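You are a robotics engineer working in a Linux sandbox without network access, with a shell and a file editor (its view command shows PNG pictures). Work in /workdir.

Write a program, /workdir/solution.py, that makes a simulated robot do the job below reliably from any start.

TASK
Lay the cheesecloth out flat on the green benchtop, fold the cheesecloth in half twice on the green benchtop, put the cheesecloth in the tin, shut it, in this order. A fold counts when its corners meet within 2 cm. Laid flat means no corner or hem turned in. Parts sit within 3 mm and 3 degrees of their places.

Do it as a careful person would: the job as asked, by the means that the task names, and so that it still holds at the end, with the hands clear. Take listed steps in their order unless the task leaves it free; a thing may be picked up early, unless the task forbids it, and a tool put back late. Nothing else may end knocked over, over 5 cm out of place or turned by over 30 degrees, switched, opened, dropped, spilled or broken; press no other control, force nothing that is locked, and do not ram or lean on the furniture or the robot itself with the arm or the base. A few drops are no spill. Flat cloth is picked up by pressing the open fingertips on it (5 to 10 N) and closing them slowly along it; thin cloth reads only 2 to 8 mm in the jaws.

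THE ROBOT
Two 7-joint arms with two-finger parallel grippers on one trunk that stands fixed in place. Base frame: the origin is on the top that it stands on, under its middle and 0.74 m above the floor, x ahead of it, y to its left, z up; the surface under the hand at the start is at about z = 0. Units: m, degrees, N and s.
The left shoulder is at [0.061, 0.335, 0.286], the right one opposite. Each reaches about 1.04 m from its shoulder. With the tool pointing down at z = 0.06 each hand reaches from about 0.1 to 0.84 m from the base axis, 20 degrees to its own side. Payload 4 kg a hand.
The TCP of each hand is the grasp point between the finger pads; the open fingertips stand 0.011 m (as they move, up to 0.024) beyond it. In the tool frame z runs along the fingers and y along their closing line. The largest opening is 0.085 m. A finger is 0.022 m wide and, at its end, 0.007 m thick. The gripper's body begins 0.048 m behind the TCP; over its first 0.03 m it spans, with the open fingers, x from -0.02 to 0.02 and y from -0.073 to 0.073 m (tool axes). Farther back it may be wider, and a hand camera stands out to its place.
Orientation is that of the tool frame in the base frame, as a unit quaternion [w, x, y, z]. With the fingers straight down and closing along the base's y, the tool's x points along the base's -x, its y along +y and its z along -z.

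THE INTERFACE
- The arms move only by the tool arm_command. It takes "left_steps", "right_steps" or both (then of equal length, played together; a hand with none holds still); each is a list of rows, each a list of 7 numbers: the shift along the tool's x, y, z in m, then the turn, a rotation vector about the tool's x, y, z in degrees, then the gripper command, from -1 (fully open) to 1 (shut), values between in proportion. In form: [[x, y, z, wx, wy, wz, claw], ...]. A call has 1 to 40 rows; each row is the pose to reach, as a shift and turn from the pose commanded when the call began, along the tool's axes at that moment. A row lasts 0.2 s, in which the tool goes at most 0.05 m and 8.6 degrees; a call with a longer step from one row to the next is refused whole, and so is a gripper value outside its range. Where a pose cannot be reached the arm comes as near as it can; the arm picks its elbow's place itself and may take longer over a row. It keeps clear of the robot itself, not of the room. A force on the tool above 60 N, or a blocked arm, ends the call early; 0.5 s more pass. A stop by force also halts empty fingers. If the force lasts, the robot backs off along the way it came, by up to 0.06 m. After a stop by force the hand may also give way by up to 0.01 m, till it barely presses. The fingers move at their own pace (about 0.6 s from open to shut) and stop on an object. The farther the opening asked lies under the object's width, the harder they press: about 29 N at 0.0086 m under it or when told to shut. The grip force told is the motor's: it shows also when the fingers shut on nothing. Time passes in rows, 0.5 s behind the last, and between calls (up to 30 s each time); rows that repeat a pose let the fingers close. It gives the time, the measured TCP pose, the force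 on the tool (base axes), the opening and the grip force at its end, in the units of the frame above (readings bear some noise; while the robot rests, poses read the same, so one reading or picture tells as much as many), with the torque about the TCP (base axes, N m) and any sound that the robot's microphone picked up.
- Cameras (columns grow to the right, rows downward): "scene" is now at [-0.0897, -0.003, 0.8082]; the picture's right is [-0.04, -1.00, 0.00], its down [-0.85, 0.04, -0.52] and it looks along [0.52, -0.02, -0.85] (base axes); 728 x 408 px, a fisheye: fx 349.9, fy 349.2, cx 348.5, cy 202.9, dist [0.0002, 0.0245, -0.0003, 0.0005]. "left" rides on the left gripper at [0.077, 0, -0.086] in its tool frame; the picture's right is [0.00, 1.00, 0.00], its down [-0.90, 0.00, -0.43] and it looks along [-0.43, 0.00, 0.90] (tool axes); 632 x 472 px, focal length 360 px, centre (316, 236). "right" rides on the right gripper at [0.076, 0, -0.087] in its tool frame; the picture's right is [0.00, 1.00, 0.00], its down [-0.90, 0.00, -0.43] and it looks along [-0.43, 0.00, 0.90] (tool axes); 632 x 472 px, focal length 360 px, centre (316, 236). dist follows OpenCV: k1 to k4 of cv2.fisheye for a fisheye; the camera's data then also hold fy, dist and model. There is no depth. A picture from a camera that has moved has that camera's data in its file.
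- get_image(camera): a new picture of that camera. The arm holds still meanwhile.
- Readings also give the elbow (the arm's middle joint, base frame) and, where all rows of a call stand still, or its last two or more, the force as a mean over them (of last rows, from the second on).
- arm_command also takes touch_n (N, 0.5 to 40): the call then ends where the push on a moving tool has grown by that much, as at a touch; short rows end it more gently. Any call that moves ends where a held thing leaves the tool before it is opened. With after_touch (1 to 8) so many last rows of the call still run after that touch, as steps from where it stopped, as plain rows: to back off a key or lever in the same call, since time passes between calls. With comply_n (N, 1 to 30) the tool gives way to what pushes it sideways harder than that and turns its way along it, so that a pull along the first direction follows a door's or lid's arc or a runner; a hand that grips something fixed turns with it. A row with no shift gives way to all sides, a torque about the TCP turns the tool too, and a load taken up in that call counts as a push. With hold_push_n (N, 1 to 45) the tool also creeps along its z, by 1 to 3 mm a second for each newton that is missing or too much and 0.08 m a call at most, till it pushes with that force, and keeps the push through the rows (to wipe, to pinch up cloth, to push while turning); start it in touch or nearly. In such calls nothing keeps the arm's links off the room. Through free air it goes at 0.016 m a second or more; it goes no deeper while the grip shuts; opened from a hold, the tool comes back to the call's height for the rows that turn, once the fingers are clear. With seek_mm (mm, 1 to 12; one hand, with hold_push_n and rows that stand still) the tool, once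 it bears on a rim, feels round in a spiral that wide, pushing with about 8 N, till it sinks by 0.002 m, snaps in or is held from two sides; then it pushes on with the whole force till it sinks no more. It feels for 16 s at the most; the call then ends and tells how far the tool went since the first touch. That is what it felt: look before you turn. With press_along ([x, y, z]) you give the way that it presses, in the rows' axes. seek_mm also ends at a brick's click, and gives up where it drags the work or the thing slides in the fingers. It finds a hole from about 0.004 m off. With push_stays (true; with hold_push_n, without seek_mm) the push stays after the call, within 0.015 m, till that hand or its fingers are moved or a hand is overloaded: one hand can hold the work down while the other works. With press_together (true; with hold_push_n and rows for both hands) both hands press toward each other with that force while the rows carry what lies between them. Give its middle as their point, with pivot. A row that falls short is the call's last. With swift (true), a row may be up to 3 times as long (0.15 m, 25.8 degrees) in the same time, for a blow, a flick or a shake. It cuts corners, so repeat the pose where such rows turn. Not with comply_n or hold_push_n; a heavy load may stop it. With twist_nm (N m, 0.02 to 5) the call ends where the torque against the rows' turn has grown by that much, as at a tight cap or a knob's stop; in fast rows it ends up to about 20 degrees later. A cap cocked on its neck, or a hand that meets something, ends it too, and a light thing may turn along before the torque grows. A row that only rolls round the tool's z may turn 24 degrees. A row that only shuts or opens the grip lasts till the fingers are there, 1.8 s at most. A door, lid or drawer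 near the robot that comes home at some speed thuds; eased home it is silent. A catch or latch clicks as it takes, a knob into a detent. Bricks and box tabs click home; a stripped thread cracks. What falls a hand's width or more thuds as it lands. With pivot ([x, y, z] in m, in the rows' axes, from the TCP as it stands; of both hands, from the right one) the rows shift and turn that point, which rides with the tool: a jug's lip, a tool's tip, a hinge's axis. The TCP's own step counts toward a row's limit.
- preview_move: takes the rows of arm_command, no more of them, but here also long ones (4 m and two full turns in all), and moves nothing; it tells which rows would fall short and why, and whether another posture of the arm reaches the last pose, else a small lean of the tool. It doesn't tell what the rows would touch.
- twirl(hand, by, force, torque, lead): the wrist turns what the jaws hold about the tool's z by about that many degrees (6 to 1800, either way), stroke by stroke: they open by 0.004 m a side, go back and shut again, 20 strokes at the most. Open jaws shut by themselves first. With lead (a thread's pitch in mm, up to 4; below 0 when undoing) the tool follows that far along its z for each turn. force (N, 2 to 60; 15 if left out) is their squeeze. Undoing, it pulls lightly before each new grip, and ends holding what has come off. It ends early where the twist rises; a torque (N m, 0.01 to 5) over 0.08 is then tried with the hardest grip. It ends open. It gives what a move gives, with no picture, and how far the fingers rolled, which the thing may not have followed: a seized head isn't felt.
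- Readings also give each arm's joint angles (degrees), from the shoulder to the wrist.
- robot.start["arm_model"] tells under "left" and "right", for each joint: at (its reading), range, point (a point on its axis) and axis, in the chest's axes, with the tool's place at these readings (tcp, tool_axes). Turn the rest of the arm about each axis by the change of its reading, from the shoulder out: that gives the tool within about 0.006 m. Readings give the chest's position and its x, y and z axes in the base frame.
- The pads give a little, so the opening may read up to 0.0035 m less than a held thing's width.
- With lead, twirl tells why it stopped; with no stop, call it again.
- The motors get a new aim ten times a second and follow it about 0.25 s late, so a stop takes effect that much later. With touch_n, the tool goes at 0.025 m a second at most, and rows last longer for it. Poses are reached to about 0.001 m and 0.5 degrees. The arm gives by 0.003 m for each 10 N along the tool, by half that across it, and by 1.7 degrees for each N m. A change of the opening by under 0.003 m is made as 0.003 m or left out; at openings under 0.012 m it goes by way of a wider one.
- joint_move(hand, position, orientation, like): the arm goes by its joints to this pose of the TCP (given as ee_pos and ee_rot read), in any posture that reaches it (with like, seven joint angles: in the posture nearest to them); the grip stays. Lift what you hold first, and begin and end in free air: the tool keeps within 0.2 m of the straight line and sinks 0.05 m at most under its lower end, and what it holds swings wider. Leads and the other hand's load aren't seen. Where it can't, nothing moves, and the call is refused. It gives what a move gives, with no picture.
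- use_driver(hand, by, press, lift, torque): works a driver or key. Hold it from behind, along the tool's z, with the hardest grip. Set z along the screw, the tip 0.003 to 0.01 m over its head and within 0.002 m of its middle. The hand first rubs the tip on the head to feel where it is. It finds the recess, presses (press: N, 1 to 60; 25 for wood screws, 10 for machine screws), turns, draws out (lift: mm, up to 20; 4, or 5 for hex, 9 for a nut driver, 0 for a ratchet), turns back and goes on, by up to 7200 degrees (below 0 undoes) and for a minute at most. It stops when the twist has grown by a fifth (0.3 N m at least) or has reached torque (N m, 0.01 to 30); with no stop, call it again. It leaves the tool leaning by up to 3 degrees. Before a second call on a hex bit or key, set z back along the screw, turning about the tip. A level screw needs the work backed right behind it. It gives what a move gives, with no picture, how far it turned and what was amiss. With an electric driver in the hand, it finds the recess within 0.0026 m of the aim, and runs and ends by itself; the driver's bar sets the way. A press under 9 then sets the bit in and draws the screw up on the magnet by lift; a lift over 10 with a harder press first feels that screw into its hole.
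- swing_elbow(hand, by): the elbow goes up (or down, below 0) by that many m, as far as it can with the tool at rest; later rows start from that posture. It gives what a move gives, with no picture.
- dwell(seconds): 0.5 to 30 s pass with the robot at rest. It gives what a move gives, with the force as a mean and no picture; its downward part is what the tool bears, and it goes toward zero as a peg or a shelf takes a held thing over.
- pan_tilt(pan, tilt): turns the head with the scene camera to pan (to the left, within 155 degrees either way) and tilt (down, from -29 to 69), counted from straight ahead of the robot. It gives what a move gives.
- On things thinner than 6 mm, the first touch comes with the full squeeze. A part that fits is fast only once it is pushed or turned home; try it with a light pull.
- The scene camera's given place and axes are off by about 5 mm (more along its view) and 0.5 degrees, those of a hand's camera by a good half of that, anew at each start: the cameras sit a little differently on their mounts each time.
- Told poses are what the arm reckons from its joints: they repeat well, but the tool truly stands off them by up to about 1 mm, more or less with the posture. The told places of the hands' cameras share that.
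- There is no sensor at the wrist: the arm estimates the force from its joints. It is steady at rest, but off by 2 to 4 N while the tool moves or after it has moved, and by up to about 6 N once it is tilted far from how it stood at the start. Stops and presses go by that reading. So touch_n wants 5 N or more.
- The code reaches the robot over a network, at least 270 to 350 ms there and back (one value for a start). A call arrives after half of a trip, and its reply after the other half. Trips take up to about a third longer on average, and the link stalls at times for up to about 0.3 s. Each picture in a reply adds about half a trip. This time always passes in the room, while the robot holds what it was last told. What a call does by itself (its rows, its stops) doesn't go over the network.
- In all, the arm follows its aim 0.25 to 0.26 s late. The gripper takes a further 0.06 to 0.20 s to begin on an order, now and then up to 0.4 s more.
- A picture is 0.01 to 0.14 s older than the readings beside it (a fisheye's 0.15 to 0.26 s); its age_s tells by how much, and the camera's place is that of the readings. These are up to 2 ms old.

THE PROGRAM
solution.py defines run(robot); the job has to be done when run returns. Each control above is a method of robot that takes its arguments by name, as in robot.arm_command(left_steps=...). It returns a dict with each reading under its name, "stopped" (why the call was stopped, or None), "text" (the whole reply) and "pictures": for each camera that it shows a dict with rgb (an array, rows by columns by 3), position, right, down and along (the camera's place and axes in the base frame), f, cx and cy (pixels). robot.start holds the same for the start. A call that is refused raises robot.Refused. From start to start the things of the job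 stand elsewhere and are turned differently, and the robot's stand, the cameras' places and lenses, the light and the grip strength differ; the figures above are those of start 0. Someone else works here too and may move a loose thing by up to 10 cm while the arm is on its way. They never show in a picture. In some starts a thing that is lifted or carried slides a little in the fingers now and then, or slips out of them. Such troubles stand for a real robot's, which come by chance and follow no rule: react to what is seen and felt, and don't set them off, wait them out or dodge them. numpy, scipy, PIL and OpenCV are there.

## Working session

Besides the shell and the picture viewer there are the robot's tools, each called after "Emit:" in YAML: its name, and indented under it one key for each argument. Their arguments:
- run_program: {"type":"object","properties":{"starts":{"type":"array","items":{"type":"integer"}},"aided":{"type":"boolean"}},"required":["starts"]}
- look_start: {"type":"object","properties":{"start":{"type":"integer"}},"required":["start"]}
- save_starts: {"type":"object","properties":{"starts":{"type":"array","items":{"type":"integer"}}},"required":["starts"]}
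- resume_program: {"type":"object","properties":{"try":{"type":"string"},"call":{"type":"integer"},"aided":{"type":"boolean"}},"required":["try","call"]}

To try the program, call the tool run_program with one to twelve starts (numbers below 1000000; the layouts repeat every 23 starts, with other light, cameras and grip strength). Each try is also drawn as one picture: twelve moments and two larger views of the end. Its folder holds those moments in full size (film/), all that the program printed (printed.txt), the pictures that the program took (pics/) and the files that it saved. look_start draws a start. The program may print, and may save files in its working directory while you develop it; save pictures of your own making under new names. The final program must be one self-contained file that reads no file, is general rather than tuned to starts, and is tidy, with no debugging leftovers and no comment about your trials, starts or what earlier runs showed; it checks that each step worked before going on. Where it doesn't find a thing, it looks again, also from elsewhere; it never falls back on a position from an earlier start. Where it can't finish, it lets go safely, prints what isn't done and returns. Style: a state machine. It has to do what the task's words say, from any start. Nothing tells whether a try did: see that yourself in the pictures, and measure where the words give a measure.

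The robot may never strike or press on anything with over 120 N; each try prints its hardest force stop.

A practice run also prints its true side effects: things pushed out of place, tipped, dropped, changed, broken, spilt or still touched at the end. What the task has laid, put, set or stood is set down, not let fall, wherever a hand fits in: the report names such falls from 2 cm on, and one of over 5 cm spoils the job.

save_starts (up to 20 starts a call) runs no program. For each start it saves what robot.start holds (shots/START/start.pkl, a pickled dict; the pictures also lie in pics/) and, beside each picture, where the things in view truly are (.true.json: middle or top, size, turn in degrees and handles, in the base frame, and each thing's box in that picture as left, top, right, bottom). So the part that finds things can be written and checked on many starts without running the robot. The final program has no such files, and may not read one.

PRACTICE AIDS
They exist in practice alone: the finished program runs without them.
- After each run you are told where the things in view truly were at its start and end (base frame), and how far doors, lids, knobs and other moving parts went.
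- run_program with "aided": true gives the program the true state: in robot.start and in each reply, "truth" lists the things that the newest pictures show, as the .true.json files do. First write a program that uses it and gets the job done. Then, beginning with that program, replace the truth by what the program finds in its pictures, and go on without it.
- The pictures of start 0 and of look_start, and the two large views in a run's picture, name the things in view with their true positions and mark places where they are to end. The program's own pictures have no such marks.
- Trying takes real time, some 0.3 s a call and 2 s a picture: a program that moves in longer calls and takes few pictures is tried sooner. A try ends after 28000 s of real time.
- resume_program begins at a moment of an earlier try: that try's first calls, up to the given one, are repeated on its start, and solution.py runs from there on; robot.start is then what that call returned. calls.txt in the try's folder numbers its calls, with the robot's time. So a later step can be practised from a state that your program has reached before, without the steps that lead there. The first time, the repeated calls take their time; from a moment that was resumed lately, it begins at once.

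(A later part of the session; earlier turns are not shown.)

```bash
cd /workdir; cat src/3_plan.py
```

```text
# ---------------------------------------------------------------- planning

BITE, HEM_MARGIN, SIDE_MARGIN = 0.031, 0.006, 0.015
HEM_DROP, DIAGONAL_DROP = CLOTH - BITE, 0.26
NARROWEST_HOLD, WIDEST_HOLD = 0.22, 0.43
LID_ROOM = 0.035


@dataclass
class Pinch:
    """An open hand on the cloth, and the anchor, where its fingers meet when they are shut.

    At a hem the outer finger starts beside the cloth and ploughs all layers against the inner
    one. With top_only both fingers start on the cloth and gather its top layer alone.
    """
    pose: Pose
    anchor: np.ndarray
    inward: float
    cost: float
    top_only: bool


def pinches_at(hand, anchor, inward, bite=BITE, top_only=False, tilt=3.0, ease=True):
    """The ways in which a hand can pinch at the anchor, closing along the inward heading.

    The tilt lowers the outer finger, or below 0 the inner one.
    """
    way, gap = direction(inward), bite + HEM_MARGIN
    centre, lean = (anchor, 0 * way) if top_only else (anchor - way * gap / 2, -tilt * way)
    poses = [Pose(centre, 0.0, yaw, gap, lean) for yaw in yaw_choices(hand, centre, inward + 90, 180)]
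    options = [eased(hand, pose) if ease else (0.0, pose) for pose in poses]
    return [Pinch(pose, anchor, inward, cost, top_only) for cost, pose in options]


def strokes_at(hand, edge, outward, reach):
    """The ways to iron up to an edge: a pinch in reverse, whose inner finger pins the cloth."""
    return pinches_at(hand, edge - reach * direction(outward), outward + 180, reach, tilt=-1.5)


def fingers_fit(pinch, eyes):
    """Whether the fingers come down on the benchtop and clear of the tin and the lid."""
    along, across = direction(pinch.inward), leftward(direction(pinch.inward))

    def footprint(half_length, half_width):
        return np.array([pinch.pose.xy + a * half_length * along + b * half_width * across
                         for a, b in ((1, 1), (-1, 1), (-1, -1), (1, -1))])

    half = pinch.pose.gap / 2
    return (depth_inside(eyes.bench, footprint(half + 0.002, 0.003)).min() > 0
            and clearance(footprint(half + 0.028, 0.02 + length(pinch.pose.lean) * 0.0008), eyes.tin.outline()) > 0
            and clearance(footprint(half + 0.015, 0.016), eyes.lid.outline()) > 0)


def leaned_apart(pinches):
    """The pinches with the wrists leaned away from each other as far as they need, and the cost of it all."""
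    options = []
    for angle in (0, 8, 16, 24):
        poses = {}
        for hand, pinch in pinches.items():
            way = direction(pinch.pose.yaw)
            away = pinch.anchor - np.mean([other.anchor for other in pinches.values()], axis=0)
            poses[hand] = pinch.pose.but(lean=np.add(pinch.pose.lean, way * angle * np.sign(way @ away)))
        tight = crowding(*(arm_balls(*entry) for entry in poses.items()))
        costs = [tight] + [strain(hand, pose) + length(pose.lean) * 0.015 for hand, pose in poses.items()]
        options.append((costs, {hand: replace(pinches[hand], pose=pose) for hand, pose in poses.items()}))
        if tight == 0:
            break
    return min(options, key=lambda option: total(option[0]))


def touchdown(drop, run):
    return ((run, drop + 0.05), (run - 0.005, drop + 0.016), (max(run - 0.125, drop - 0.04), drop - 0.034),
            (0.5 * drop, 0.44 * drop), (0.19 * drop, 0.125 * drop), (0.06 * drop, 0.012), (0.0, 0.006))


@dataclass
class Workplace:
    """Where the flat cloth is to lie, the way it is laid, and the run-up that the arms allow."""
    centre: np.ndarray
    yaw: float
    run_up: float

    def point(self, ahead, left):
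        return self.centre + ahead * direction(self.yaw) + left * direction(self.yaw + 90)

    def outline(self):
        return square(self.centre, self.yaw, CLOTH)

    def stages(self, drop=HEM_DROP):
        """Laying cloth that hangs by that drop: how far the hands are from their goal, and how high.

        The free hem touches down on a shallow slope, so that it trails and is not tucked under.
        """
        return touchdown(drop, min(self.run_up, drop + 0.15))

    def holding(self, hand, span, yaw, stage):
        """The cost and the pose of a hand at a stage of the laying, that span from the other hand."""
        back, z = stage
        return eased(hand, Pose(self.point(CLOTH / 2 - BITE - back, SIDE[hand] * span / 2), z, yaw, 0.0), z < 0.1)

    def reach_costs(self):
        """What it costs the arms to hang the cloth up here and to pinch its near and its far corners."""
        costs = []
        for back, z in (self.stages()[0], (CLOTH - 2 * BITE, 0.0), (0.0, 0.0)):
            spots = {hand: self.point(CLOTH / 2 - BITE - back, SIDE[hand] * (CLOTH / 2 - SIDE_MARGIN)) for hand in HANDS}
            options = {hand: easiest(hand, Pose(spots[hand], z, self.yaw + 90, 0.0), 180, z < 0.1) for hand in HANDS}
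            costs += [cost for cost, _ in options.values()] + [crowding(*(arm_balls(hand, options[hand][1]) for hand in HANDS))]
        return costs


def workplaces(eyes):
    """Places for the flat cloth, by the room round them and the ease of reach. The lid may have to make way."""
    roomy = []
    for x, y, yaw in itertools.product(np.arange(0.28, 0.56, 0.015), np.arange(-0.18, 0.19, 0.02), range(-45, 46, 15)):
        place = Workplace(np.array([x, y]), float(yaw), 0.0)
        outline = place.outline()
        edge = ramp(depth_inside(eyes.bench, outline).min(), 0.045, 0.012)
        near_tin = ramp(clearance(outline, eyes.tin.outline()), 0.08, 0.025) if edge < 1 else 1
        if near_tin < 1:
            near_lid = ramp(clearance(outline, eyes.lid.outline()), 0.06, LID_ROOM)
            near_posts = max(ramp(length(place.point(-0.16, SIDE[hand] * 0.16) - SHOULDER[hand][:2]), 0.27, 0.1)
                             for hand in HANDS)
            room = edge ** 2 + near_tin ** 2 + 0.3 * min(near_lid, 1) + 0.02 * near_lid + abs(yaw) / 70 + 8 * y ** 2
            roomy.append((room + near_posts ** 2, room, place))
    rated = []
    for _, room, place in sorted(roomy, key=lambda entry: entry[0])[:60]:
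        for run_up in (0.43, 0.40, 0.37, 0.34):
            option = replace(place, run_up=run_up)
            costs = np.array(option.reach_costs())
            rated.append((room + (costs ** 2).sum() + 10 * ramp(costs.max(), 0.9, 1.9) + 5 * (0.43 - run_up), option))
            if costs[:3].max() < 0.3:
                break
    return [place for _, place in sorted(rated, key=lambda entry: entry[0])]


def tip_pinches(hand, tip, sense, top_only):
    """The ways to pinch a tip. A square one is pinched across the hem that follows (sense 1) or precedes it."""
    turn = sense * max(0.0, 45 - max(0.0, abs(tip.opening - 90) - 10))
    depth = 0.05 if top_only else 0.035 + 0.015 * ramp(tip.opening, 70, 40)
    anchor = tip.xy + depth * direction(tip.inward + 0.42 * turn)
    return pinches_at(hand, anchor, tip.inward + turn, top_only=top_only)


def hem_doubt(cloth, tips, start, end):
    """How unlikely it is that two tips, the end anticlockwise from the start, are the ends of one hem."""
    arc = (end.arc - start.arc) % cloth.girth
    passed = [tip.merit for tip in tips if 0 < (tip.arc - start.arc) % cloth.girth < arc]
    usual = min(CLOTH, cloth.girth / 4)
    return (2 - start.merit - end.merit + 0.6 * max(passed + [0.0]) + ramp(arc, usual + 0.04, usual + 0.22)
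            + ramp(arc / usual, 0.8, 0.25) + ramp(length(end.xy - start.xy), CLOTH + 0.015, CLOTH + 0.07))


def best_hem_grip(cloth, place, eyes, bias, top_only):
    """The two-handed grip on the tips that most likely end one hem: the pinches and the yaws to lay it with.

    bias(start, end) adds to the doubt about two tips, and top_only(tip) tells how to pinch one.
    Laying the cloth turned over leaves the pinched pleats on top, where they can be ironed.
    """
    tips = cloth.tips()[:8]
    light = [top_only(tip) for tip in tips]
    unturned = 0.15 + ramp(cloth.area / CLOTH ** 2, 0.6, 0.95)

    def reachable(hand, k, sense):
        return [pinch for pinch in tip_pinches(hand, tips[k], sense, light[k]) if fingers_fit(pinch, eyes)]

    best = math.inf, None
    for doubt, first, second in sorted((hem_doubt(cloth, tips, tips[a], tips[b]) + bias(tips[a], tips[b]), a, b)
                                       for a, b in itertools.permutations(range(len(tips)), 2)):
        if doubt > best[0]:
            break
        for turned_over in (True, False):
            left, right = ((first, 1), (second, -1)) if turned_over else ((second, -1), (first, 1))
            for pair in itertools.product(reachable("left", *left), reachable("right", *right)):
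                cost, grip = hem_grip(dict(zip(HANDS, pair)), place, turned_over)
                best = min(best, (doubt + cost + (0 if turned_over else unturned), grip), key=lambda option: option[0])
    return best[1]


def hem_grip(pinches, place, turned_over):
    """The cost of lifting and laying the cloth with these pinches, and the grip."""
    apart = pinches["left"].anchor - pinches["right"].anchor
    swing = abs(wrap(heading(apart) - place.yaw - 90))
    if swing > 115 or max(pinch.cost for pinch in pinches.values()) > 1:
        return math.inf, None
    costs, pinches = leaned_apart(pinches)
    inward, span = place.yaw + (0 if turned_over else 180), max(length(apart), NARROWEST_HOLD)
    yaws, hang = {}, {}
    for hand, pinch in pinches.items():
        wanted = pinch.pose.yaw + wrap(inward - pinch.inward)
        middle = easiest_yaw(hand, place.point(0.0, SIDE[hand] * span / 2))
        yaws[hand] = float(np.clip(wanted, middle - 135, middle + 135))
        (high, hang[hand]), (low, _) = (place.holding(hand, span, yaws[hand], place.stages()[k]) for k in (0, -1))
        costs += [high, low, abs(wanted - yaws[hand]) / 60]
    costs.append(max(crowding(*(arm_balls(hand, between(pinches[hand].pose, hang[hand], share)) for hand in HANDS))
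                     for share in (0.25, 0.5, 0.75, 1)))
    return 0.4 * total(costs) + (swing / 180) ** 2, (pinches, yaws)


@dataclass
class Style:
    """How a hem is taken, carried over and let go."""
    shares: tuple
    bite: float
    tilt: float
    push: float
    rock: float
    least: float
    height: float
    short: float
    aside: float
    rest: float
    slide: float
    sweep: float
    reach: float


FIRST = Style((0.06, 0.94), 0.026, 3.0, 14, 0, 0.0006, 0.165, 0.016, 0.0, 0.010, 0.0175, 0.0, 0.0)
SECOND = Style((0.45,), 0.034, 2.0, 7, 4, 0.0006, 0.06, 0.022, 0.0, 0.011, 0.0, 0.035, 0.0)
STOWING = Style((0.0,), 0.05, 3.0, 14, 0, 0.0006, 0.0, 0.0, 0.0, 0.014, 0.0, 0.02, 0.0)
STOW_SIDE, STOW_FLIP = 0, False


@dataclass
class Fold:
    """A way to fold: the pinches, the poses at the top of the arc and at its end, and where the cloth will then lie."""
    cost: float
    pinches: dict
    tops: dict
    goals: dict
    across: np.ndarray
    outline: np.ndarray


def plan_fold(corners, side, eyes, style, loose=(0.0, 0.0)):
    """The cheapest way to carry that side of the cloth over to the opposite one. Shares count from the loose end."""
    lifted, targets = corners[[side, (side + 1) % 4]], corners[[(side + 3) % 4, (side + 2) % 4]]
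    across = unit(targets.mean(axis=0) - lifted.mean(axis=0))
    best = Fold(math.inf, {}, {}, {}, across, np.vstack([(lifted + targets) / 2, targets[::-1]]))
    shares = np.array(style.shares) if (lifted[0] - lifted[1]) @ loose >= 0 else 1 - np.array(style.shares)
    anchors, goals = (ends[0] + np.outer(shares, ends[1] - ends[0]) + by
                      for ends, by in ((lifted, style.bite * across), (targets, style.aside * np.array(loose) - style.short * across)))
    for hands in itertools.permutations(HANDS, len(shares)):
        for choice in itertools.product(*(pinches_at(hand, anchor, heading(across), style.bite, tilt=style.tilt, ease=False)
                                          for hand, anchor in zip(hands, anchors))):
            pinches, cost, stations = dict(zip(hands, choice)), 0.0, []
            arrivals = {hand: Pose(goal, style.rest, pinches[hand].pose.yaw, 0.0) for hand, goal in zip(hands, goals)}
            tops = {hand: pose.but(xy=(pose.xy + pinches[hand].anchor) / 2, z=style.height) for hand, pose in arrivals.items()}
            for poses, stiffness in (({hand: pinches[hand].pose for hand in hands}, 0.035), (arrivals, 0.015), (tops, 0.015)):
                if cost < best.cost:
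                    more, poses = eased_together(poses, stiffness)
                    cost += more
                    stations.append(poses)
            if cost < best.cost:
                pinches = {hand: replace(pinch, pose=stations[0][hand]) for hand, pinch in pinches.items()}
                if all(fingers_fit(pinch, eyes) for pinch in pinches.values()):
                    best = replace(best, cost=cost, pinches=pinches, goals=stations[1], tops=stations[2])
    return best


def second_fold(corners, first, eyes):
    """The best way to fold the strip that a fold in that direction has left, and its cost with that of stowing."""
    folds = [plan_fold(corners, side, eyes, SECOND, first) for side, (a, b) in enumerate(sides(corners)) if length(b - a) < 0.75 * CLOTH]
    return min(((fold.cost + min(plan_stowing(fold.outline, [first, fold.across], eyes)[0], 9), fold) for fold in folds),
               key=lambda option: option[0])


def first_fold(corners, laid, eyes):
    """The best way to fold the flat cloth, and its cost with that of the steps after it.

    The hem that it was laid by, in that direction, is curled up and makes the neatest fold.
    """
    folds = [plan_fold(corners, side, eyes, FIRST) for side in range(4)]
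    return min(((fold.cost + 1 + fold.across @ laid + (second_fold(fold.outline, fold.across, eyes)[0] if fold.cost < math.inf else 0), fold)
                for fold in folds), key=lambda option: option[0])


def plan_stowing(corners, folds, eyes):
    """The cheapest way to hang the packet up by its loose corners and draw it down along a diagonal of the tin.

    Returns the cost, the hand, the pinch, the poses on the way down, and the direction of the diagonal.
    """
    style = STOWING
    corner, share = max(corners, key=lambda point: point @ sum(folds)), style.shares[0]
    if share:
        other = min(sorted(corners, key=lambda point: length(point - corner))[1:3], key=lambda point: -point @ folds[STOW_SIDE])
        spot, half, ways = corner + share * (other - corner), CLOTH / 4, 0
        inward = heading(corners.mean(axis=0) - (corner + other) / 2)
        steps = ((-0.012 - half, 0.24), (-0.012 - half, 0.165), (0.02 - half, 0.115), (-0.015, 0.055), (half - style.bite - 0.022, 0.025), (half - style.bite - 0.01, 0.014))
    else:
        spot, half, ways, inward = corner, CLOTH / 2 / math.sqrt(2), 45, heading(corners.mean(axis=0) - corner)
        steps = ((0.01 - half, 0.30), (0.01 - half, 0.23), (0.05 - half, 0.16), (0.0, 0.087), (half - style.bite - 0.01, 0.03), (half - style.bite + 0.005, 0.014))
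    options = [(math.inf, None, None, None, None)]
    for hand, k in itertools.product(HANDS, range(4)):
        way = direction(eyes.tin.yaw + ways + 90 * k)
        turn = wrap(heading(way if STOW_FLIP else -way) - inward)
        aside = (spot - corners.mean(axis=0)) @ direction(inward + 90) * direction(inward + turn + 90)
        for pinch in pinches_at(hand, spot + style.bite * direction(inward), inward, style.bite, tilt=style.tilt):
            if pinch.cost < 1 and fingers_fit(pinch, eyes) and length(eyes.tin.centre - SHOULDER[hand][:2]) < 0.75:
                path = [eased(hand, Pose(eyes.tin.centre + aside + ahead * way, z, pinch.pose.yaw + turn, 0.0), z < 0.1) for ahead, z in steps]
                cost = total([pinch.cost, max(cost for cost, _ in path)]) + abs(turn) / 1000
                options.append((cost, hand, pinch, [pose for _, pose in path], way))
    return min(options, key=lambda option: option[0])


def knob_pose(lid, yaw, lean):
    """The open hand round the knob of a lid, leaning toward its yaw."""
    knob = lid.centre - 0.02 * np.array(lid.slope)
    return Pose(knob - direction(yaw) * 0.019 * math.sin(math.radians(lean)),
                lid.z + 0.005 + abs(lean) * 0.0002 + 0.03 * length(lid.slope), yaw, 0.075, direction(yaw) * lean)


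def lid_grip(hand, lid, goal):
    """The cheapest grip that takes the lid to the goal: its cost, its first pose and its last."""
    options = []
    turn = wrap(goal.yaw - lid.yaw, 90)
    for lean in (0, 10, -10, 20, -20):
        for yaw in yaw_choices(hand, lid.centre, lid.yaw, 22.5):
            start, end = knob_pose(lid, yaw, lean), knob_pose(goal, yaw + turn, lean)
            cost = max(strain(hand, start), strain(hand, end)) + abs(lean) * 0.025 + 2 * abs(direction(yaw) @ lid.slope)
            options.append((cost + abs(yaw - easiest_yaw(hand, lid.centre)) / 2000, start, end))
        if min(option[0] for option in options) < 0.25:
            break
    return min(options, key=lambda option: option[0])


def lid_move(eyes, keep_clear, to_hand=None):
    """A hand and a near, free spot for the lid, which to_hand must reach if it is given. None if there is none."""
    def reach(hand, lid):
        return easiest(hand, knob_pose(lid, 0.0, 0), 60)[0]

    posts = [square(foot, 0.0, 0.1) for foot in (np.zeros(2), *(SHOULDER[hand][:2] for hand in HANDS))]
    along, across = eyes.bench[1] - eyes.bench[0], eyes.bench[3] - eyes.bench[0]
    spots = []
    for a, b in itertools.product(*(np.arange(LID / 2 - 0.015, length(way) - LID / 2 + 0.02, 0.015)
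                                    for way in (along, across))):
        spot = Box(eyes.bench[0] + a * unit(along) + b * unit(across), heading(along), LID, LID_PLATE)
        cramp = max(ramp(depth_inside(eyes.bench, spot.outline()).min(), 0.02, -0.025),
                    *(ramp(clearance(spot.outline(), other), 0.05, 0.01)
                      for other in (eyes.tin.outline(), *posts, *keep_clear)))
        remote = ramp(length(spot.centre - SHOULDER[to_hand][:2]), 0.56, 0.8) if to_hand else 0.0
        spots += [(cramp ** 2 + remote + length(spot.centre - eyes.lid.centre), spot)] if cramp < 1 else []
    taking, options = {hand: reach(hand, eyes.lid) for hand in HANDS}, []
    for (cost, spot), hand in itertools.product(sorted(spots, key=lambda entry: entry[0]), HANDS):
        if taking[hand] < 1 and all(cost < option[0] for option in options):
            effort = total([taking[hand], reach(hand, spot), reach(to_hand or hand, spot)])
            options += [(cost + 2 * effort, hand, spot)] if effort < math.inf else []
    return min(options, key=lambda option: option[0])[1:] if options else None
```

```bash
cd /workdir; cat src/4_job.py
```

```text
# ---------------------------------------------------------------- the job

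FLAT, HALF = (0.338, 0.368), (0.16, 0.192)
EMPTY = 0.0006
STEPS = ("lay the cloth flat", "fold it once", "fold it again", "put it in the tin", "shut the tin")


class Job:
    """The state machine: each state is a method that returns the next one, or None at the end."""

    VISITS = {"survey": 6, "make_room": 6, "inspect": 60, "spread": 24, "unfold": 8, "iron": 20, "fold_once": 8, "fold_again": 8, "brush": 6, "press": 8,
              "stow": 6, "check_tin": 12, "take_out": 5, "bring_lid": 16, "shut": 10, "check_lid": 10, "finish": 2}

    def __init__(self, robot):
        self.robot = robot
        self.arms = Arms(robot)
        self.eyes = Eyes(robot, self.arms)
        self.dice = np.random.default_rng(0)
        self.visits = Counter()
        self.done = 0
        self.folds = []
        self.place = self.cloth = self.corners = self.expected = self.open_corner = None
        self.flaws, self.ironings = [], 0
        self.last_held, self.held_a_hem = None, False
        self.best_area, self.stalls = 0.0, 0

    def run(self):
        state = self.survey
        while state:
            name = state.__name__
            self.visits[name] += 1
            try:
                if self.visits[name] > self.VISITS[name]:
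                    raise Stuck(f"'{name}' was tried too often")
                state = state()
            except (Setback, self.robot.Refused) as trouble:
                print(f"{name}: {trouble}")
                self.let_go()
                state = self.after(trouble)
            except Stuck as trouble:
                self.let_go()
                print(f"Stopped, as {trouble}. Not done: {', '.join(STEPS[self.done:])}.")
                return

    def after(self, trouble):
        """The state that looks at things anew after a setback."""
        if isinstance(trouble, Lost) or (self.place is None and self.done < 4):
            return self.survey
        return self.bring_lid if self.done >= 4 else self.inspect

    # ------------------------------------------------------------ states

    def survey(self):
        eyes = self.eyes
        eyes.survey()
        if self.done >= 4:
            return self.bring_lid
        self.place, self.cloth = None, eyes.search_cloth()
        if eyes.hand is None:
            eyes.calibrate()
        eyes.tin, _ = eyes.measure(eyes.tin, False, eyes.hand)
        return self.make_room

    def make_room(self):
        """Choose where to spread the cloth, and move the lid aside if it lies there."""
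        eyes = self.eyes
        heap = [bounding_rectangle(self.cloth.outline)] if self.cloth else []
        for place in workplaces(eyes)[::2]:
            free = clearance(place.outline(), eyes.lid.outline()) > LID_ROOM
            move = None if free else lid_move(eyes, [square(place.centre, place.yaw, CLOTH + 2 * LID_ROOM), *heap])
            if free or move:
                if move:
                    self.move_lid(*move, heap)
                self.place = place
                self.expected = (self.cloth.centre, place.yaw) if self.cloth else None
                return self.inspect
        raise Stuck("there is no room to lay the cloth flat")

    def inspect(self):
        """Look at the cloth and choose the step that its shape calls for."""
        cloth = self.cloth = self.look_at_cloth()
        if cloth is None:
            return self.check_tin
        shapes = ((FLAT, FLAT, self.fold_once), (FLAT, HALF, self.fold_again), (HALF, HALF, self.stow))
        for count, (long_side, short_side, state) in enumerate(shapes[:len(self.folds) + 1]):
            self.corners = cloth.shaped(long_side, short_side)
            if self.corners is None or depth_inside(self.eyes.bench, self.corners).min() < 0:
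                continue
            self.folds = self.folds[:count]
            self.flaws = cloth.flaws(self.corners)
            if count == 2 and len(cloth.creases(0.006)) > 700:
                if self.ironings < 2:
                    return self.brush
            elif not self.flaws:
                self.done, self.best_area = count + 1, 0.0
                return state
            elif self.ironings < 2:
                return self.iron
        packet = len(self.folds) == 2 and cloth.area < 0.4 * CLOTH ** 2
        self.open_corner = sum(self.folds) if packet else None
        self.folds, self.done = [], 0
        return self.unfold if packet else self.spread

    def unfold(self):
        """A packet that has turned out badly is opened by the top one of its loose corners."""
        tip = max(self.cloth.tips(), key=lambda tip: tip.xy @ self.open_corner)
        options = [(pinch.cost, hand, pinch) for hand in HANDS for pinch in tip_pinches(hand, tip, 0, True)
                   if pinch.cost < 1 and fingers_fit(pinch, self.eyes)]
        if not options:
            return self.spread
        self.expected, self.last_held = (self.place.centre, self.place.yaw), None
        self.pull_out(*min(options, key=lambda option: option[0])[1:])
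        return self.inspect

    def spread(self):
        """Hang the cloth up by two tips and lay it down; tips that were hidden come out that way.

        Chance has the more say in the choice of tips the longer the cloth has not come out any wider.
        """
        self.stalls = 0 if self.cloth.area > self.best_area + 0.008 else self.stalls + 1
        self.best_area, self.ironings = max(self.best_area, self.cloth.area), 0
        layered = 0.36 < self.cloth.area / CLOTH ** 2 < 0.62

        def was_held(tip):
            return self.last_held is not None and np.linalg.norm(self.last_held - tip.xy, axis=1).min() < 0.07

        def bias(start, end):
            known = (-1.0 if self.held_a_hem else 1.5) if was_held(start) and was_held(end) else 0.0
            return known + 0.1 * min(self.stalls, 4) * self.dice.standard_normal()

        def top_only(tip):
            if was_held(tip):
                return layered and self.held_a_hem
            return layered and self.stalls > 0 and 65 < tip.opening < 130 and self.dice.random() < 0.7

        grip = best_hem_grip(self.cloth, self.place, self.eyes, bias, top_only)
        self.expected, self.last_held, self.held_a_hem = (self.place.centre, self.place.yaw), None, False
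        if grip is None or self.stalls % 6 == 5:
            self.pull_out(*self.single_pinch())
        else:
            self.pinch(grip[0])
            self.lay(grip[1])
        return self.inspect

    def iron(self):
        """Stroke turned corners and hems outward."""
        self.ironings += 1
        for edge, outward in self.flaws:
            options = [(stroke.cost + length(edge - SHOULDER[hand][:2]), hand, stroke) for hand in HANDS
                       for stroke in strokes_at(hand, edge, outward, 0.072) if stroke.cost < 1 and fingers_fit(stroke, self.eyes)]
            if options:
                _, hand, stroke = min(options, key=lambda option: option[0])
                self.approach({hand: stroke.pose.but(xy=stroke.anchor, gap=0.0)})
                self.stroke({hand: stroke})
        return self.inspect

    def fold_once(self):
        return self.fold(first_fold(self.corners, direction(self.place.yaw), self.eyes)[1], FIRST)

    def fold_again(self):
        return self.fold(second_fold(self.corners, self.folds[0], self.eyes)[1], SECOND)

    def brush(self):
        """Sweep a hem that has flopped back over the packet forward again."""
        self.ironings += 1
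        ahead, loose = self.folds[-1], self.folds[0]
        hem = np.mean(sorted(self.corners, key=lambda point: point @ ahead)[2:], axis=0)
        start = hem - 0.125 * ahead + 0.02 * (self.ironings - 1) * loose
        hand, pose = self.easiest_hand(Pose(start, 0.0095, heading(ahead) + 90, 0.0))
        end = pose.shifted(0.135 * ahead)
        self.approach({hand: pose})
        self.arms.move(Leg({hand: pose}, 0.015), Leg({hand: end}, 0.012), {hand: end.but(z=0.05)})
        return self.inspect

    def press(self):
        """Pat the loose corners of a fold down on each other."""
        ranked = sorted(self.corners, key=lambda point: -point @ sum(self.folds))
        for corner in ranked[:3 - len(self.folds)]:
            nearest = sorted(self.corners, key=lambda point: length(point - corner))[1:3]
            spot = corner + 0.015 * sum(unit(other - corner) for other in nearest)
            hand, pose = self.easiest_hand(Pose(spot, 0.012, heading(self.folds[-1]) + 90, 0.0))
            self.approach({hand: pose})
            self.pat(hand, pose)
        return self.fold_again if len(self.folds) == 1 else self.stow

    def stow(self):
        """Hang the packet up by its loose corners and draw it down into the tin."""
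        arms = self.arms
        cost, hand, pinch, path, way = plan_stowing(self.corners, self.folds, self.eyes)
        if cost == math.inf:
            return self.start_over()
        self.pinch({hand: pinch}, STOWING.push, STOWING.rock)
        held, inward = arms.pose[hand].but(lean=(0.0, 0.0)), direction(pinch.inward)
        self.carry(Leg({hand: held.shifted(0.04 * inward, z=path[0].z / 2)}, 0.02),
                   Leg({hand: eased(hand, held.shifted(0.1 * inward, z=path[0].z), False)[1]}, 0.02),
                   Leg({hand: path[0]}, 0.025, arc=True), Leg({hand: path[0]}, rows=3))
        self.carry(*(Leg({hand: pose}, 0.015) for pose in path[1:]))
        self.release([hand], STOWING.sweep * way, 0 * way, 0.07)
        return self.check_tin

    def check_tin(self):
        """See whether the folded cloth lies inside the tin."""
        eyes = self.eyes
        eyes.tin, view = eyes.measure(eyes.tin, False, eyes.hand)
        self.cloth = find_cloth_in_tin(view, eyes.tin)
        if self.cloth is None:
            self.expected = None
            return self.inspect
        if len(self.folds) == 2 and self.cloth.shaped(HALF, HALF) is not None:
            self.done = 4
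            return self.bring_lid
        return self.take_out

    def take_out(self):
        """The cloth lies in the tin, but not folded: back onto the benchtop with it."""
        self.folds, self.done, self.best_area = [], 0, 0.0
        hand, tin = self.eyes.hand, self.eyes.tin
        spots = square(tin.centre, tin.yaw, 0.12)
        anchor = min([*spots, *(spots + np.roll(spots, 1, axis=0)) / 2, tin.centre], key=lambda spot: length(spot - self.cloth.centre))
        self.expected = self.place.centre, self.place.yaw
        self.pull_out(hand, min(pinches_at(hand, anchor, tin.yaw, top_only=True), key=lambda pinch: pinch.cost))
        return self.inspect

    def bring_lid(self):
        """Get the lid onto the benchtop within reach of the hand at the tin."""
        eyes = self.eyes
        on_tin = clearance(eyes.lid.outline(), eyes.tin.outline()) < 0.005
        effort = max(lid_grip(eyes.hand, eyes.lid, self.seat())[0], viewpoint(eyes.hand, eyes.lid.centre, LID_PLATE + 0.42, eyes.lid.yaw, 90.0)[0])
        if not on_tin and effort < 0.5 + 0.05 * self.visits["bring_lid"]:
            return self.shut
        move = lid_move(eyes, [], eyes.hand)
        if move is None:
            raise Stuck("the lid is out of reach")
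        self.move_lid(*move, [])
        return self.check_tin if on_tin else self.bring_lid

    def shut(self):
        """Measure the tin and the lid with the same camera, and lower the one into the other."""
        eyes, hand = self.eyes, self.eyes.hand
        eyes.tin, _ = eyes.measure(eyes.tin, False, hand)
        eyes.lid, _ = eyes.measure(eyes.lid, True, hand)
        if lid_grip(hand, eyes.lid, self.seat())[0] > 1.5:
            return self.bring_lid
        self.carry_lid(hand, self.seat(), TIN_RIM + 0.01)
        return self.check_lid

    def check_lid(self):
        """See whether the lid sits level, low and square in the tin."""
        eyes, seat = self.eyes, self.seat()
        lid = eyes.lid = eyes.measure(eyes.lid, True, eyes.hand)[0]
        if (length(lid.centre - seat.centre) > 0.008 or abs(wrap(lid.yaw - seat.yaw, 90)) > 3
                or lid.z > seat.z + 0.0035 or lid.tilt() > 1.2):
            raise Setback("the lid does not sit in the tin")
        self.done = 5
        return self.finish

    def finish(self):
        with suppress(Setback):
            self.arms.travel({hand: rest_pose(hand) for hand in HANDS})
        print("Done: the cloth is folded twice and lies in the shut tin.")

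    # ------------------------------------------------------------ handling the cloth

    def look_at_cloth(self):
        """The cloth as a hand camera sees it from above, or None where it is not on the benchtop."""
        eyes, cloth = self.eyes, None
        for attempt in range(4):
            if self.expected is None:
                cloth = eyes.search_cloth()
                if cloth is None:
                    return None
                self.expected = cloth.centre, self.place.yaw
            centre, yaw = self.expected
            height = (0.6, 0.5, 0.42)[len(self.folds)] if attempt == 0 else 0.62
            view = eyes.look_down(centre, height, yaw, 180.0)
            if eyes.boxes_moved(view):
                raise Lost("the tin or the lid has moved")
            cloth = eyes.cloth_in(view, centre, 0.36, 0.001)
            if cloth and (cloth.whole or attempt >= 2):
                return cloth
            if cloth:
                a, b, c, _ = bounding_rectangle(cloth.outline)
                self.expected = (a + c) / 2, heading(min(b - a, c - b, key=length))
            else:
                self.expected = None
        return cloth

    def approach(self, poses):
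        """Bring these hands over their poses, and the other one out of the way."""
        idle = {hand: rest_pose(hand) for hand in HANDS if hand not in poses}
        self.arms.travel({**idle, **{hand: pose.but(z=0.065) for hand, pose in poses.items()}})

    def pinch(self, pinches, push=14, rock=0):
        """Press the open fingers on the cloth, close them along it, and make sure that they hold it."""
        arms = self.arms
        self.approach({hand: pinch.pose for hand, pinch in pinches.items()})
        arms.move({hand: pinch.pose.but(z=0.006) for hand, pinch in pinches.items()}, touch=14)
        if max(arms.pose[hand].z for hand in pinches) > 0.035:
            raise Setback("the fingers met something above the cloth")
        push = 5 if any(pinch.top_only for pinch in pinches.values()) else push
        arms.send([arms.all(pinches)] * 4, hold_push_n=push)
        arms.send([{hand: arms.pose[hand].shifted((pinch.anchor - pinch.pose.xy) * share, gap=pinch.pose.gap * (1 - share),
                                                  lean=arms.pose[hand].lean - rock * share ** 2 * direction(pinch.inward))
                    for hand, pinch in pinches.items()} for share in (*np.linspace(0, 1, CLOSE_ROWS + 1)[1:], 1.0)], hold_push_n=push)
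        arms.lift(pinches, 0.02)
        if min(map(arms.opening, pinches)) < EMPTY:
            raise Setback("the fingers closed on nothing")

    def carry(self, *legs):
        """Move with a load, which must stay in the fingers."""
        hands = {hand for leg in legs for hand in leg.poses}
        if not self.arms.move(*legs, watch=True) or min(map(self.arms.opening, hands)) < EMPTY:
            raise Setback("the load slipped out of the fingers")

    def release(self, hands, sweep, slide=0.0, height=0.04):
        """Open the fingers, sliding meanwhile, and sweep on to tip the pleat that they held outward."""
        opened = {hand: pose.shifted(slide) for hand, pose in self.arms.all(hands, gap=max(0.03, 2 * length(slide))).items()}
        swept = {hand: pose.shifted(sweep) for hand, pose in opened.items()}
        self.arms.move(Leg(opened, rows=3), Leg(swept, 0.008), {hand: pose.but(z=height) for hand, pose in swept.items()})

    def put_down(self, hands, outward, bite, sweep, reach, slide=0.0):
        """Let go of a hem that reaches outward from the fingers by the bite, and iron it."""
        strokes = {}
        for hand in hands:
            pose = self.arms.pose[hand]
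            options = strokes_at(hand, pose.xy + (bite + 0.2 * sweep) * outward, heading(outward), reach)
            stroke = min(options, key=lambda option: abs(option.pose.yaw - pose.yaw))
            if reach and abs(stroke.pose.yaw - pose.yaw) < 45 and stroke.cost < 1 and fingers_fit(stroke, self.eyes):
                strokes[hand] = stroke
        self.release(hands, sweep * outward, slide * outward)
        if strokes:
            self.stroke(strokes)

    def stroke(self, strokes):
        """Press the shut fingers on the cloth and open them so that only the outer one moves."""
        arms = self.arms
        shut = {hand: stroke.pose.but(xy=stroke.anchor, gap=0.0) for hand, stroke in strokes.items()}
        arms.move(Leg({hand: pose.but(z=0.04) for hand, pose in shut.items()}, rows=3),
                  Leg({hand: pose.but(z=0.007) for hand, pose in shut.items()}, 0.015))
        arms.send([arms.all(strokes)] * 4, hold_push_n=8)
        arms.send([{hand: arms.pose[hand].shifted((stroke.pose.xy - stroke.anchor) * share, gap=stroke.pose.gap * share,
                                                  z=arms.pose[hand].z - retreat(stroke.pose.gap * share))
                    for hand, stroke in strokes.items()} for share in (*np.linspace(0.125, 1, 8), 1.0)], hold_push_n=8)
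        arms.lift(strokes, 0.04)

    def lay(self, yaws):
        """Hang the cloth up, draw it taut between the hands, and lay it down away from the robot."""
        arms, place = self.arms, self.place

        def poses(span, stage):
            return {hand: place.holding(hand, span, yaws[hand], stage)[1] for hand in HANDS}

        def held_span():
            return length(arms.pose["left"].xy - arms.pose["right"].xy)

        top = place.stages()[0]
        room = min(clearance(place.outline(), box.outline()) for box in (self.eyes.tin, self.eyes.lid))
        widest = next((span for span in np.arange(min(WIDEST_HOLD, CLOTH + 2 * room - 0.06), CLOTH, -0.02)
                       if all(place.holding(hand, span, yaws[hand], top)[0] < 0.8 for hand in HANDS)), CLOTH)
        self.carry(Leg(arms.all(z=0.1), 0.025))
        if held_span() < NARROWEST_HOLD:
            apart = unit(arms.pose["left"].xy - arms.pose["right"].xy) * (NARROWEST_HOLD - held_span()) / 2
            if not arms.move(Leg({hand: arms.pose[hand].shifted(SIDE[hand] * apart) for hand in HANDS}, 0.004), touch=8):
                self.open_and_rise(["right"], 0.04, 0.03)
                arms.travel({"right": rest_pose("right")})
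                return self.trail("left")
        self.carry(Leg(poses(np.clip(held_span() - 0.008, NARROWEST_HOLD, widest), top), 0.03))
        span = widest if arms.move(Leg(poses(widest, top), 0.004), touch=6) else held_span() - 0.006
        a_hem = span < CLOTH - 0.005
        self.carry(*(Leg(poses(span, stage), 0.025 if stage[0] else 0.01)
                     for stage in place.stages(HEM_DROP if a_hem else DIAGONAL_DROP)))
        self.last_held = np.array([arms.pose[hand].xy for hand in HANDS])
        self.put_down(HANDS, direction(place.yaw), BITE, LAY_SWEEP, LAY_REACH if a_hem else 0)

    def single_pinch(self):
        """A hand and a good tip for it alone, or else the middle of the cloth."""
        options = [(pinch.cost - tip.merit + 0.2 * self.dice.standard_normal(), hand, pinch) for tip in self.cloth.tips()
                   for hand in HANDS for pinch in tip_pinches(hand, tip, 0, self.stalls % 2 == 1)]
        options += [(pinch.cost + 2, hand, pinch) for hand in HANDS for inward in (0, 90)
                    for pinch in pinches_at(hand, self.cloth.centre, inward, top_only=True)]
        options = [option for option in options if option[2].cost < 1.2 and fingers_fit(option[2], self.eyes)]
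        if not options:
            raise Stuck("the cloth is out of reach")
        return min(options, key=lambda option: option[0])[1:]

    def pull_out(self, hand, pinch):
        """Hang the cloth up by one point and trail it slantwise over the workplace."""
        self.pinch({hand: pinch})
        self.trail(hand)

    def trail(self, hand):
        middle = easiest_yaw(hand, self.place.centre)
        yaw = float(np.clip(self.arms.pose[hand].yaw, middle - 90, middle + 90))
        path = [eased(hand, Pose(self.place.point(ahead, SIDE[hand] * left), z, yaw, 0.0), z < 0.1)[1]
                for ahead, left, z in ((-0.13, -0.15, 0.40), (0.0, 0.0, 0.2), (0.1, 0.13, 0.04), (0.12, 0.15, 0.008))]
        self.carry(Leg({hand: eased(hand, self.arms.pose[hand].but(z=0.3, lean=(0.0, 0.0)), False)[1]}, 0.03),
                   Leg({hand: path[0]}, 0.03, arc=True), *(Leg({hand: pose}, 0.025) for pose in path[1:]))
        self.release([hand], 0.02 * direction(self.place.yaw))

    def fold(self, fold, style):
        """Pinch two corners and carry them over, so high that the cloth hangs and drags nothing along."""
        if fold.cost == math.inf:
            return self.start_over()
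        self.pinch(fold.pinches, style.push, style.rock)
        self.folds.append(fold.across)
        self.expected, self.ironings = (fold.outline.mean(axis=0), heading(fold.across)), 0
        self.last_held, self.held_a_hem = fold.outline[2:], len(self.folds) == 1
        starts = self.arms.all(fold.pinches)
        self.carry(*(Leg({hand: between(starts[hand], top, share).but(z=z) for hand, top in fold.tops.items()}, step)
                     for share, z, step in ((0.06, 0.02, 0.01), (0.4, 0.48 * style.height, 0.02), (1.0, style.height, 0.02))
                     if z > min(pose.z for pose in starts.values()) - 0.003),
                   *(Leg({hand: between(fold.tops[hand], goal, share).but(z=z + 0.0002 * length(goal.lean)) for hand, goal in fold.goals.items()}, step)
                     for share, z, step in ((0.6, 0.48 * style.height, 0.02), (0.94, style.rest + 0.012, 0.02), (1.0, style.rest, 0.007))))
        self.put_down(list(fold.pinches), fold.across, style.short + 0.004, style.sweep, style.reach, style.slide)
        return self.inspect

    def easiest_hand(self, pose):
        """The hand that takes this pose most easily, either way round, and its own form of the pose."""
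        options = {hand: easiest(hand, pose, 180) for hand in HANDS}
        hand = min(HANDS, key=lambda each: options[each][0] + length(pose.xy - SHOULDER[each][:2]))
        return hand, options[hand][1]

    def pat(self, hand, pose):
        """Press the shut fingers on the cloth there."""
        arms = self.arms
        arms.move(Leg({hand: pose.but(z=max(arms.pose[hand].z, 0.05))}, rows=3), Leg({hand: pose}, 0.015))
        arms.send([arms.all([hand])] * 8, hold_push_n=14)
        arms.lift([hand], 0.05)

    def start_over(self):
        self.folds, self.done = [], 0
        return self.spread

    # ------------------------------------------------------------ handling the lid

    def seat(self):
        """The lid as it lies in the shut tin."""
        return replace(self.eyes.tin, size=LID, z=TIN_RIM + LID_PLATE - LID_PLUG, slope=(0.0, 0.0))

    def move_lid(self, hand, spot, obstacles):
        """Put the lid on a free spot, carrying it no higher than the things on the way demand."""
        eyes = self.eyes
        eyes.lid, _ = eyes.measure(eyes.lid, True, hand)
        _, start, end = lid_grip(hand, eyes.lid, spot)
        way = [between(start, end, share, SHOULDER[hand][:2]) for share in np.linspace(0, 1, 15)]
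        free = all(clearance(square(pose.xy, eyes.lid.yaw + pose.yaw - start.yaw, LID), other) > 0.005
                   for pose in way for other in (eyes.tin.outline(), *obstacles))
        self.carry_lid(hand, spot, 0.015 if free else 0.075)

    def carry_lid(self, hand, goal, height):
        """Take the lid by its knob, carry it with its underside at that height, and set it down at the goal."""
        arms, eyes = self.arms, self.eyes
        _, start, end = lid_grip(hand, eyes.lid, goal)
        arms.travel({hand: start.but(z=start.z + 0.042)})
        if not arms.move({hand: start}, touch=14):
            raise Setback("the fingers met something at the knob")
        arms.move(Leg({hand: start.but(gap=KNOB + 0.01)}), Leg({hand: start.but(gap=0.0)}, rows=2))
        if abs(arms.opening(hand) - KNOB) > 0.004:
            raise Setback("the knob is not between the fingers")
        start, end = start.but(gap=0.0), end.but(gap=0.0)
        above = max(end.z - goal.z + LID_PLATE + height, start.z + 0.012)
        try:
            self.carry(Leg({hand: start.but(z=above)}, 0.015), Leg({hand: end.but(z=above)}, 0.025, arc=True),
                       Leg({hand: end.but(z=min(above, end.z + 0.014))}, 0.015, rows=3))
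        except Setback:
            eyes.lid = replace(eyes.lid, centre=arms.pose[hand].xy, yaw=eyes.lid.yaw + arms.pose[hand].yaw - start.yaw)
            raise
        eyes.lid = goal
        arms.move(Leg({hand: end.but(z=end.z - 0.001)}, 0.003), touch=20)
        self.open_and_rise([hand], 0.075, 0.1)

    # ------------------------------------------------------------ letting go

    def open_and_rise(self, hands, gap, by):
        self.arms.move(Leg(self.arms.all(hands, gap=gap), rows=2), within=1.0)
        self.arms.lift(hands, by)

    def let_go(self):
        """Lower whatever the hands hold until it rests, open them and lift them clear."""
        arms = self.arms
        try:
            for hand in HANDS:
                if arms.gap[hand] == 0 and arms.opening(hand) > EMPTY and arms.pose[hand].z > 0.015:
                    arms.move({hand: arms.pose[hand].but(z=min(arms.pose[hand].z, 0.12))}, within=1.0)
                    arms.move({hand: arms.pose[hand].but(z=0.012)}, touch=14, within=1.0)
            for hand in HANDS:
                if arms.pose[hand].z < 0.13 or arms.gap[hand] == 0:
                    self.open_and_rise([hand], max(arms.gap[hand], arms.opening(hand) + 0.03), max(0.0, 0.13 - arms.pose[hand].z))
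        except (Setback, self.robot.Refused) as trouble:
            print(f"letting go: {trouble}")


LAY_SWEEP, LAY_REACH, CLOSE_ROWS = 0.02, 0.062, 4


def run(robot):
    Job(robot).run()
```

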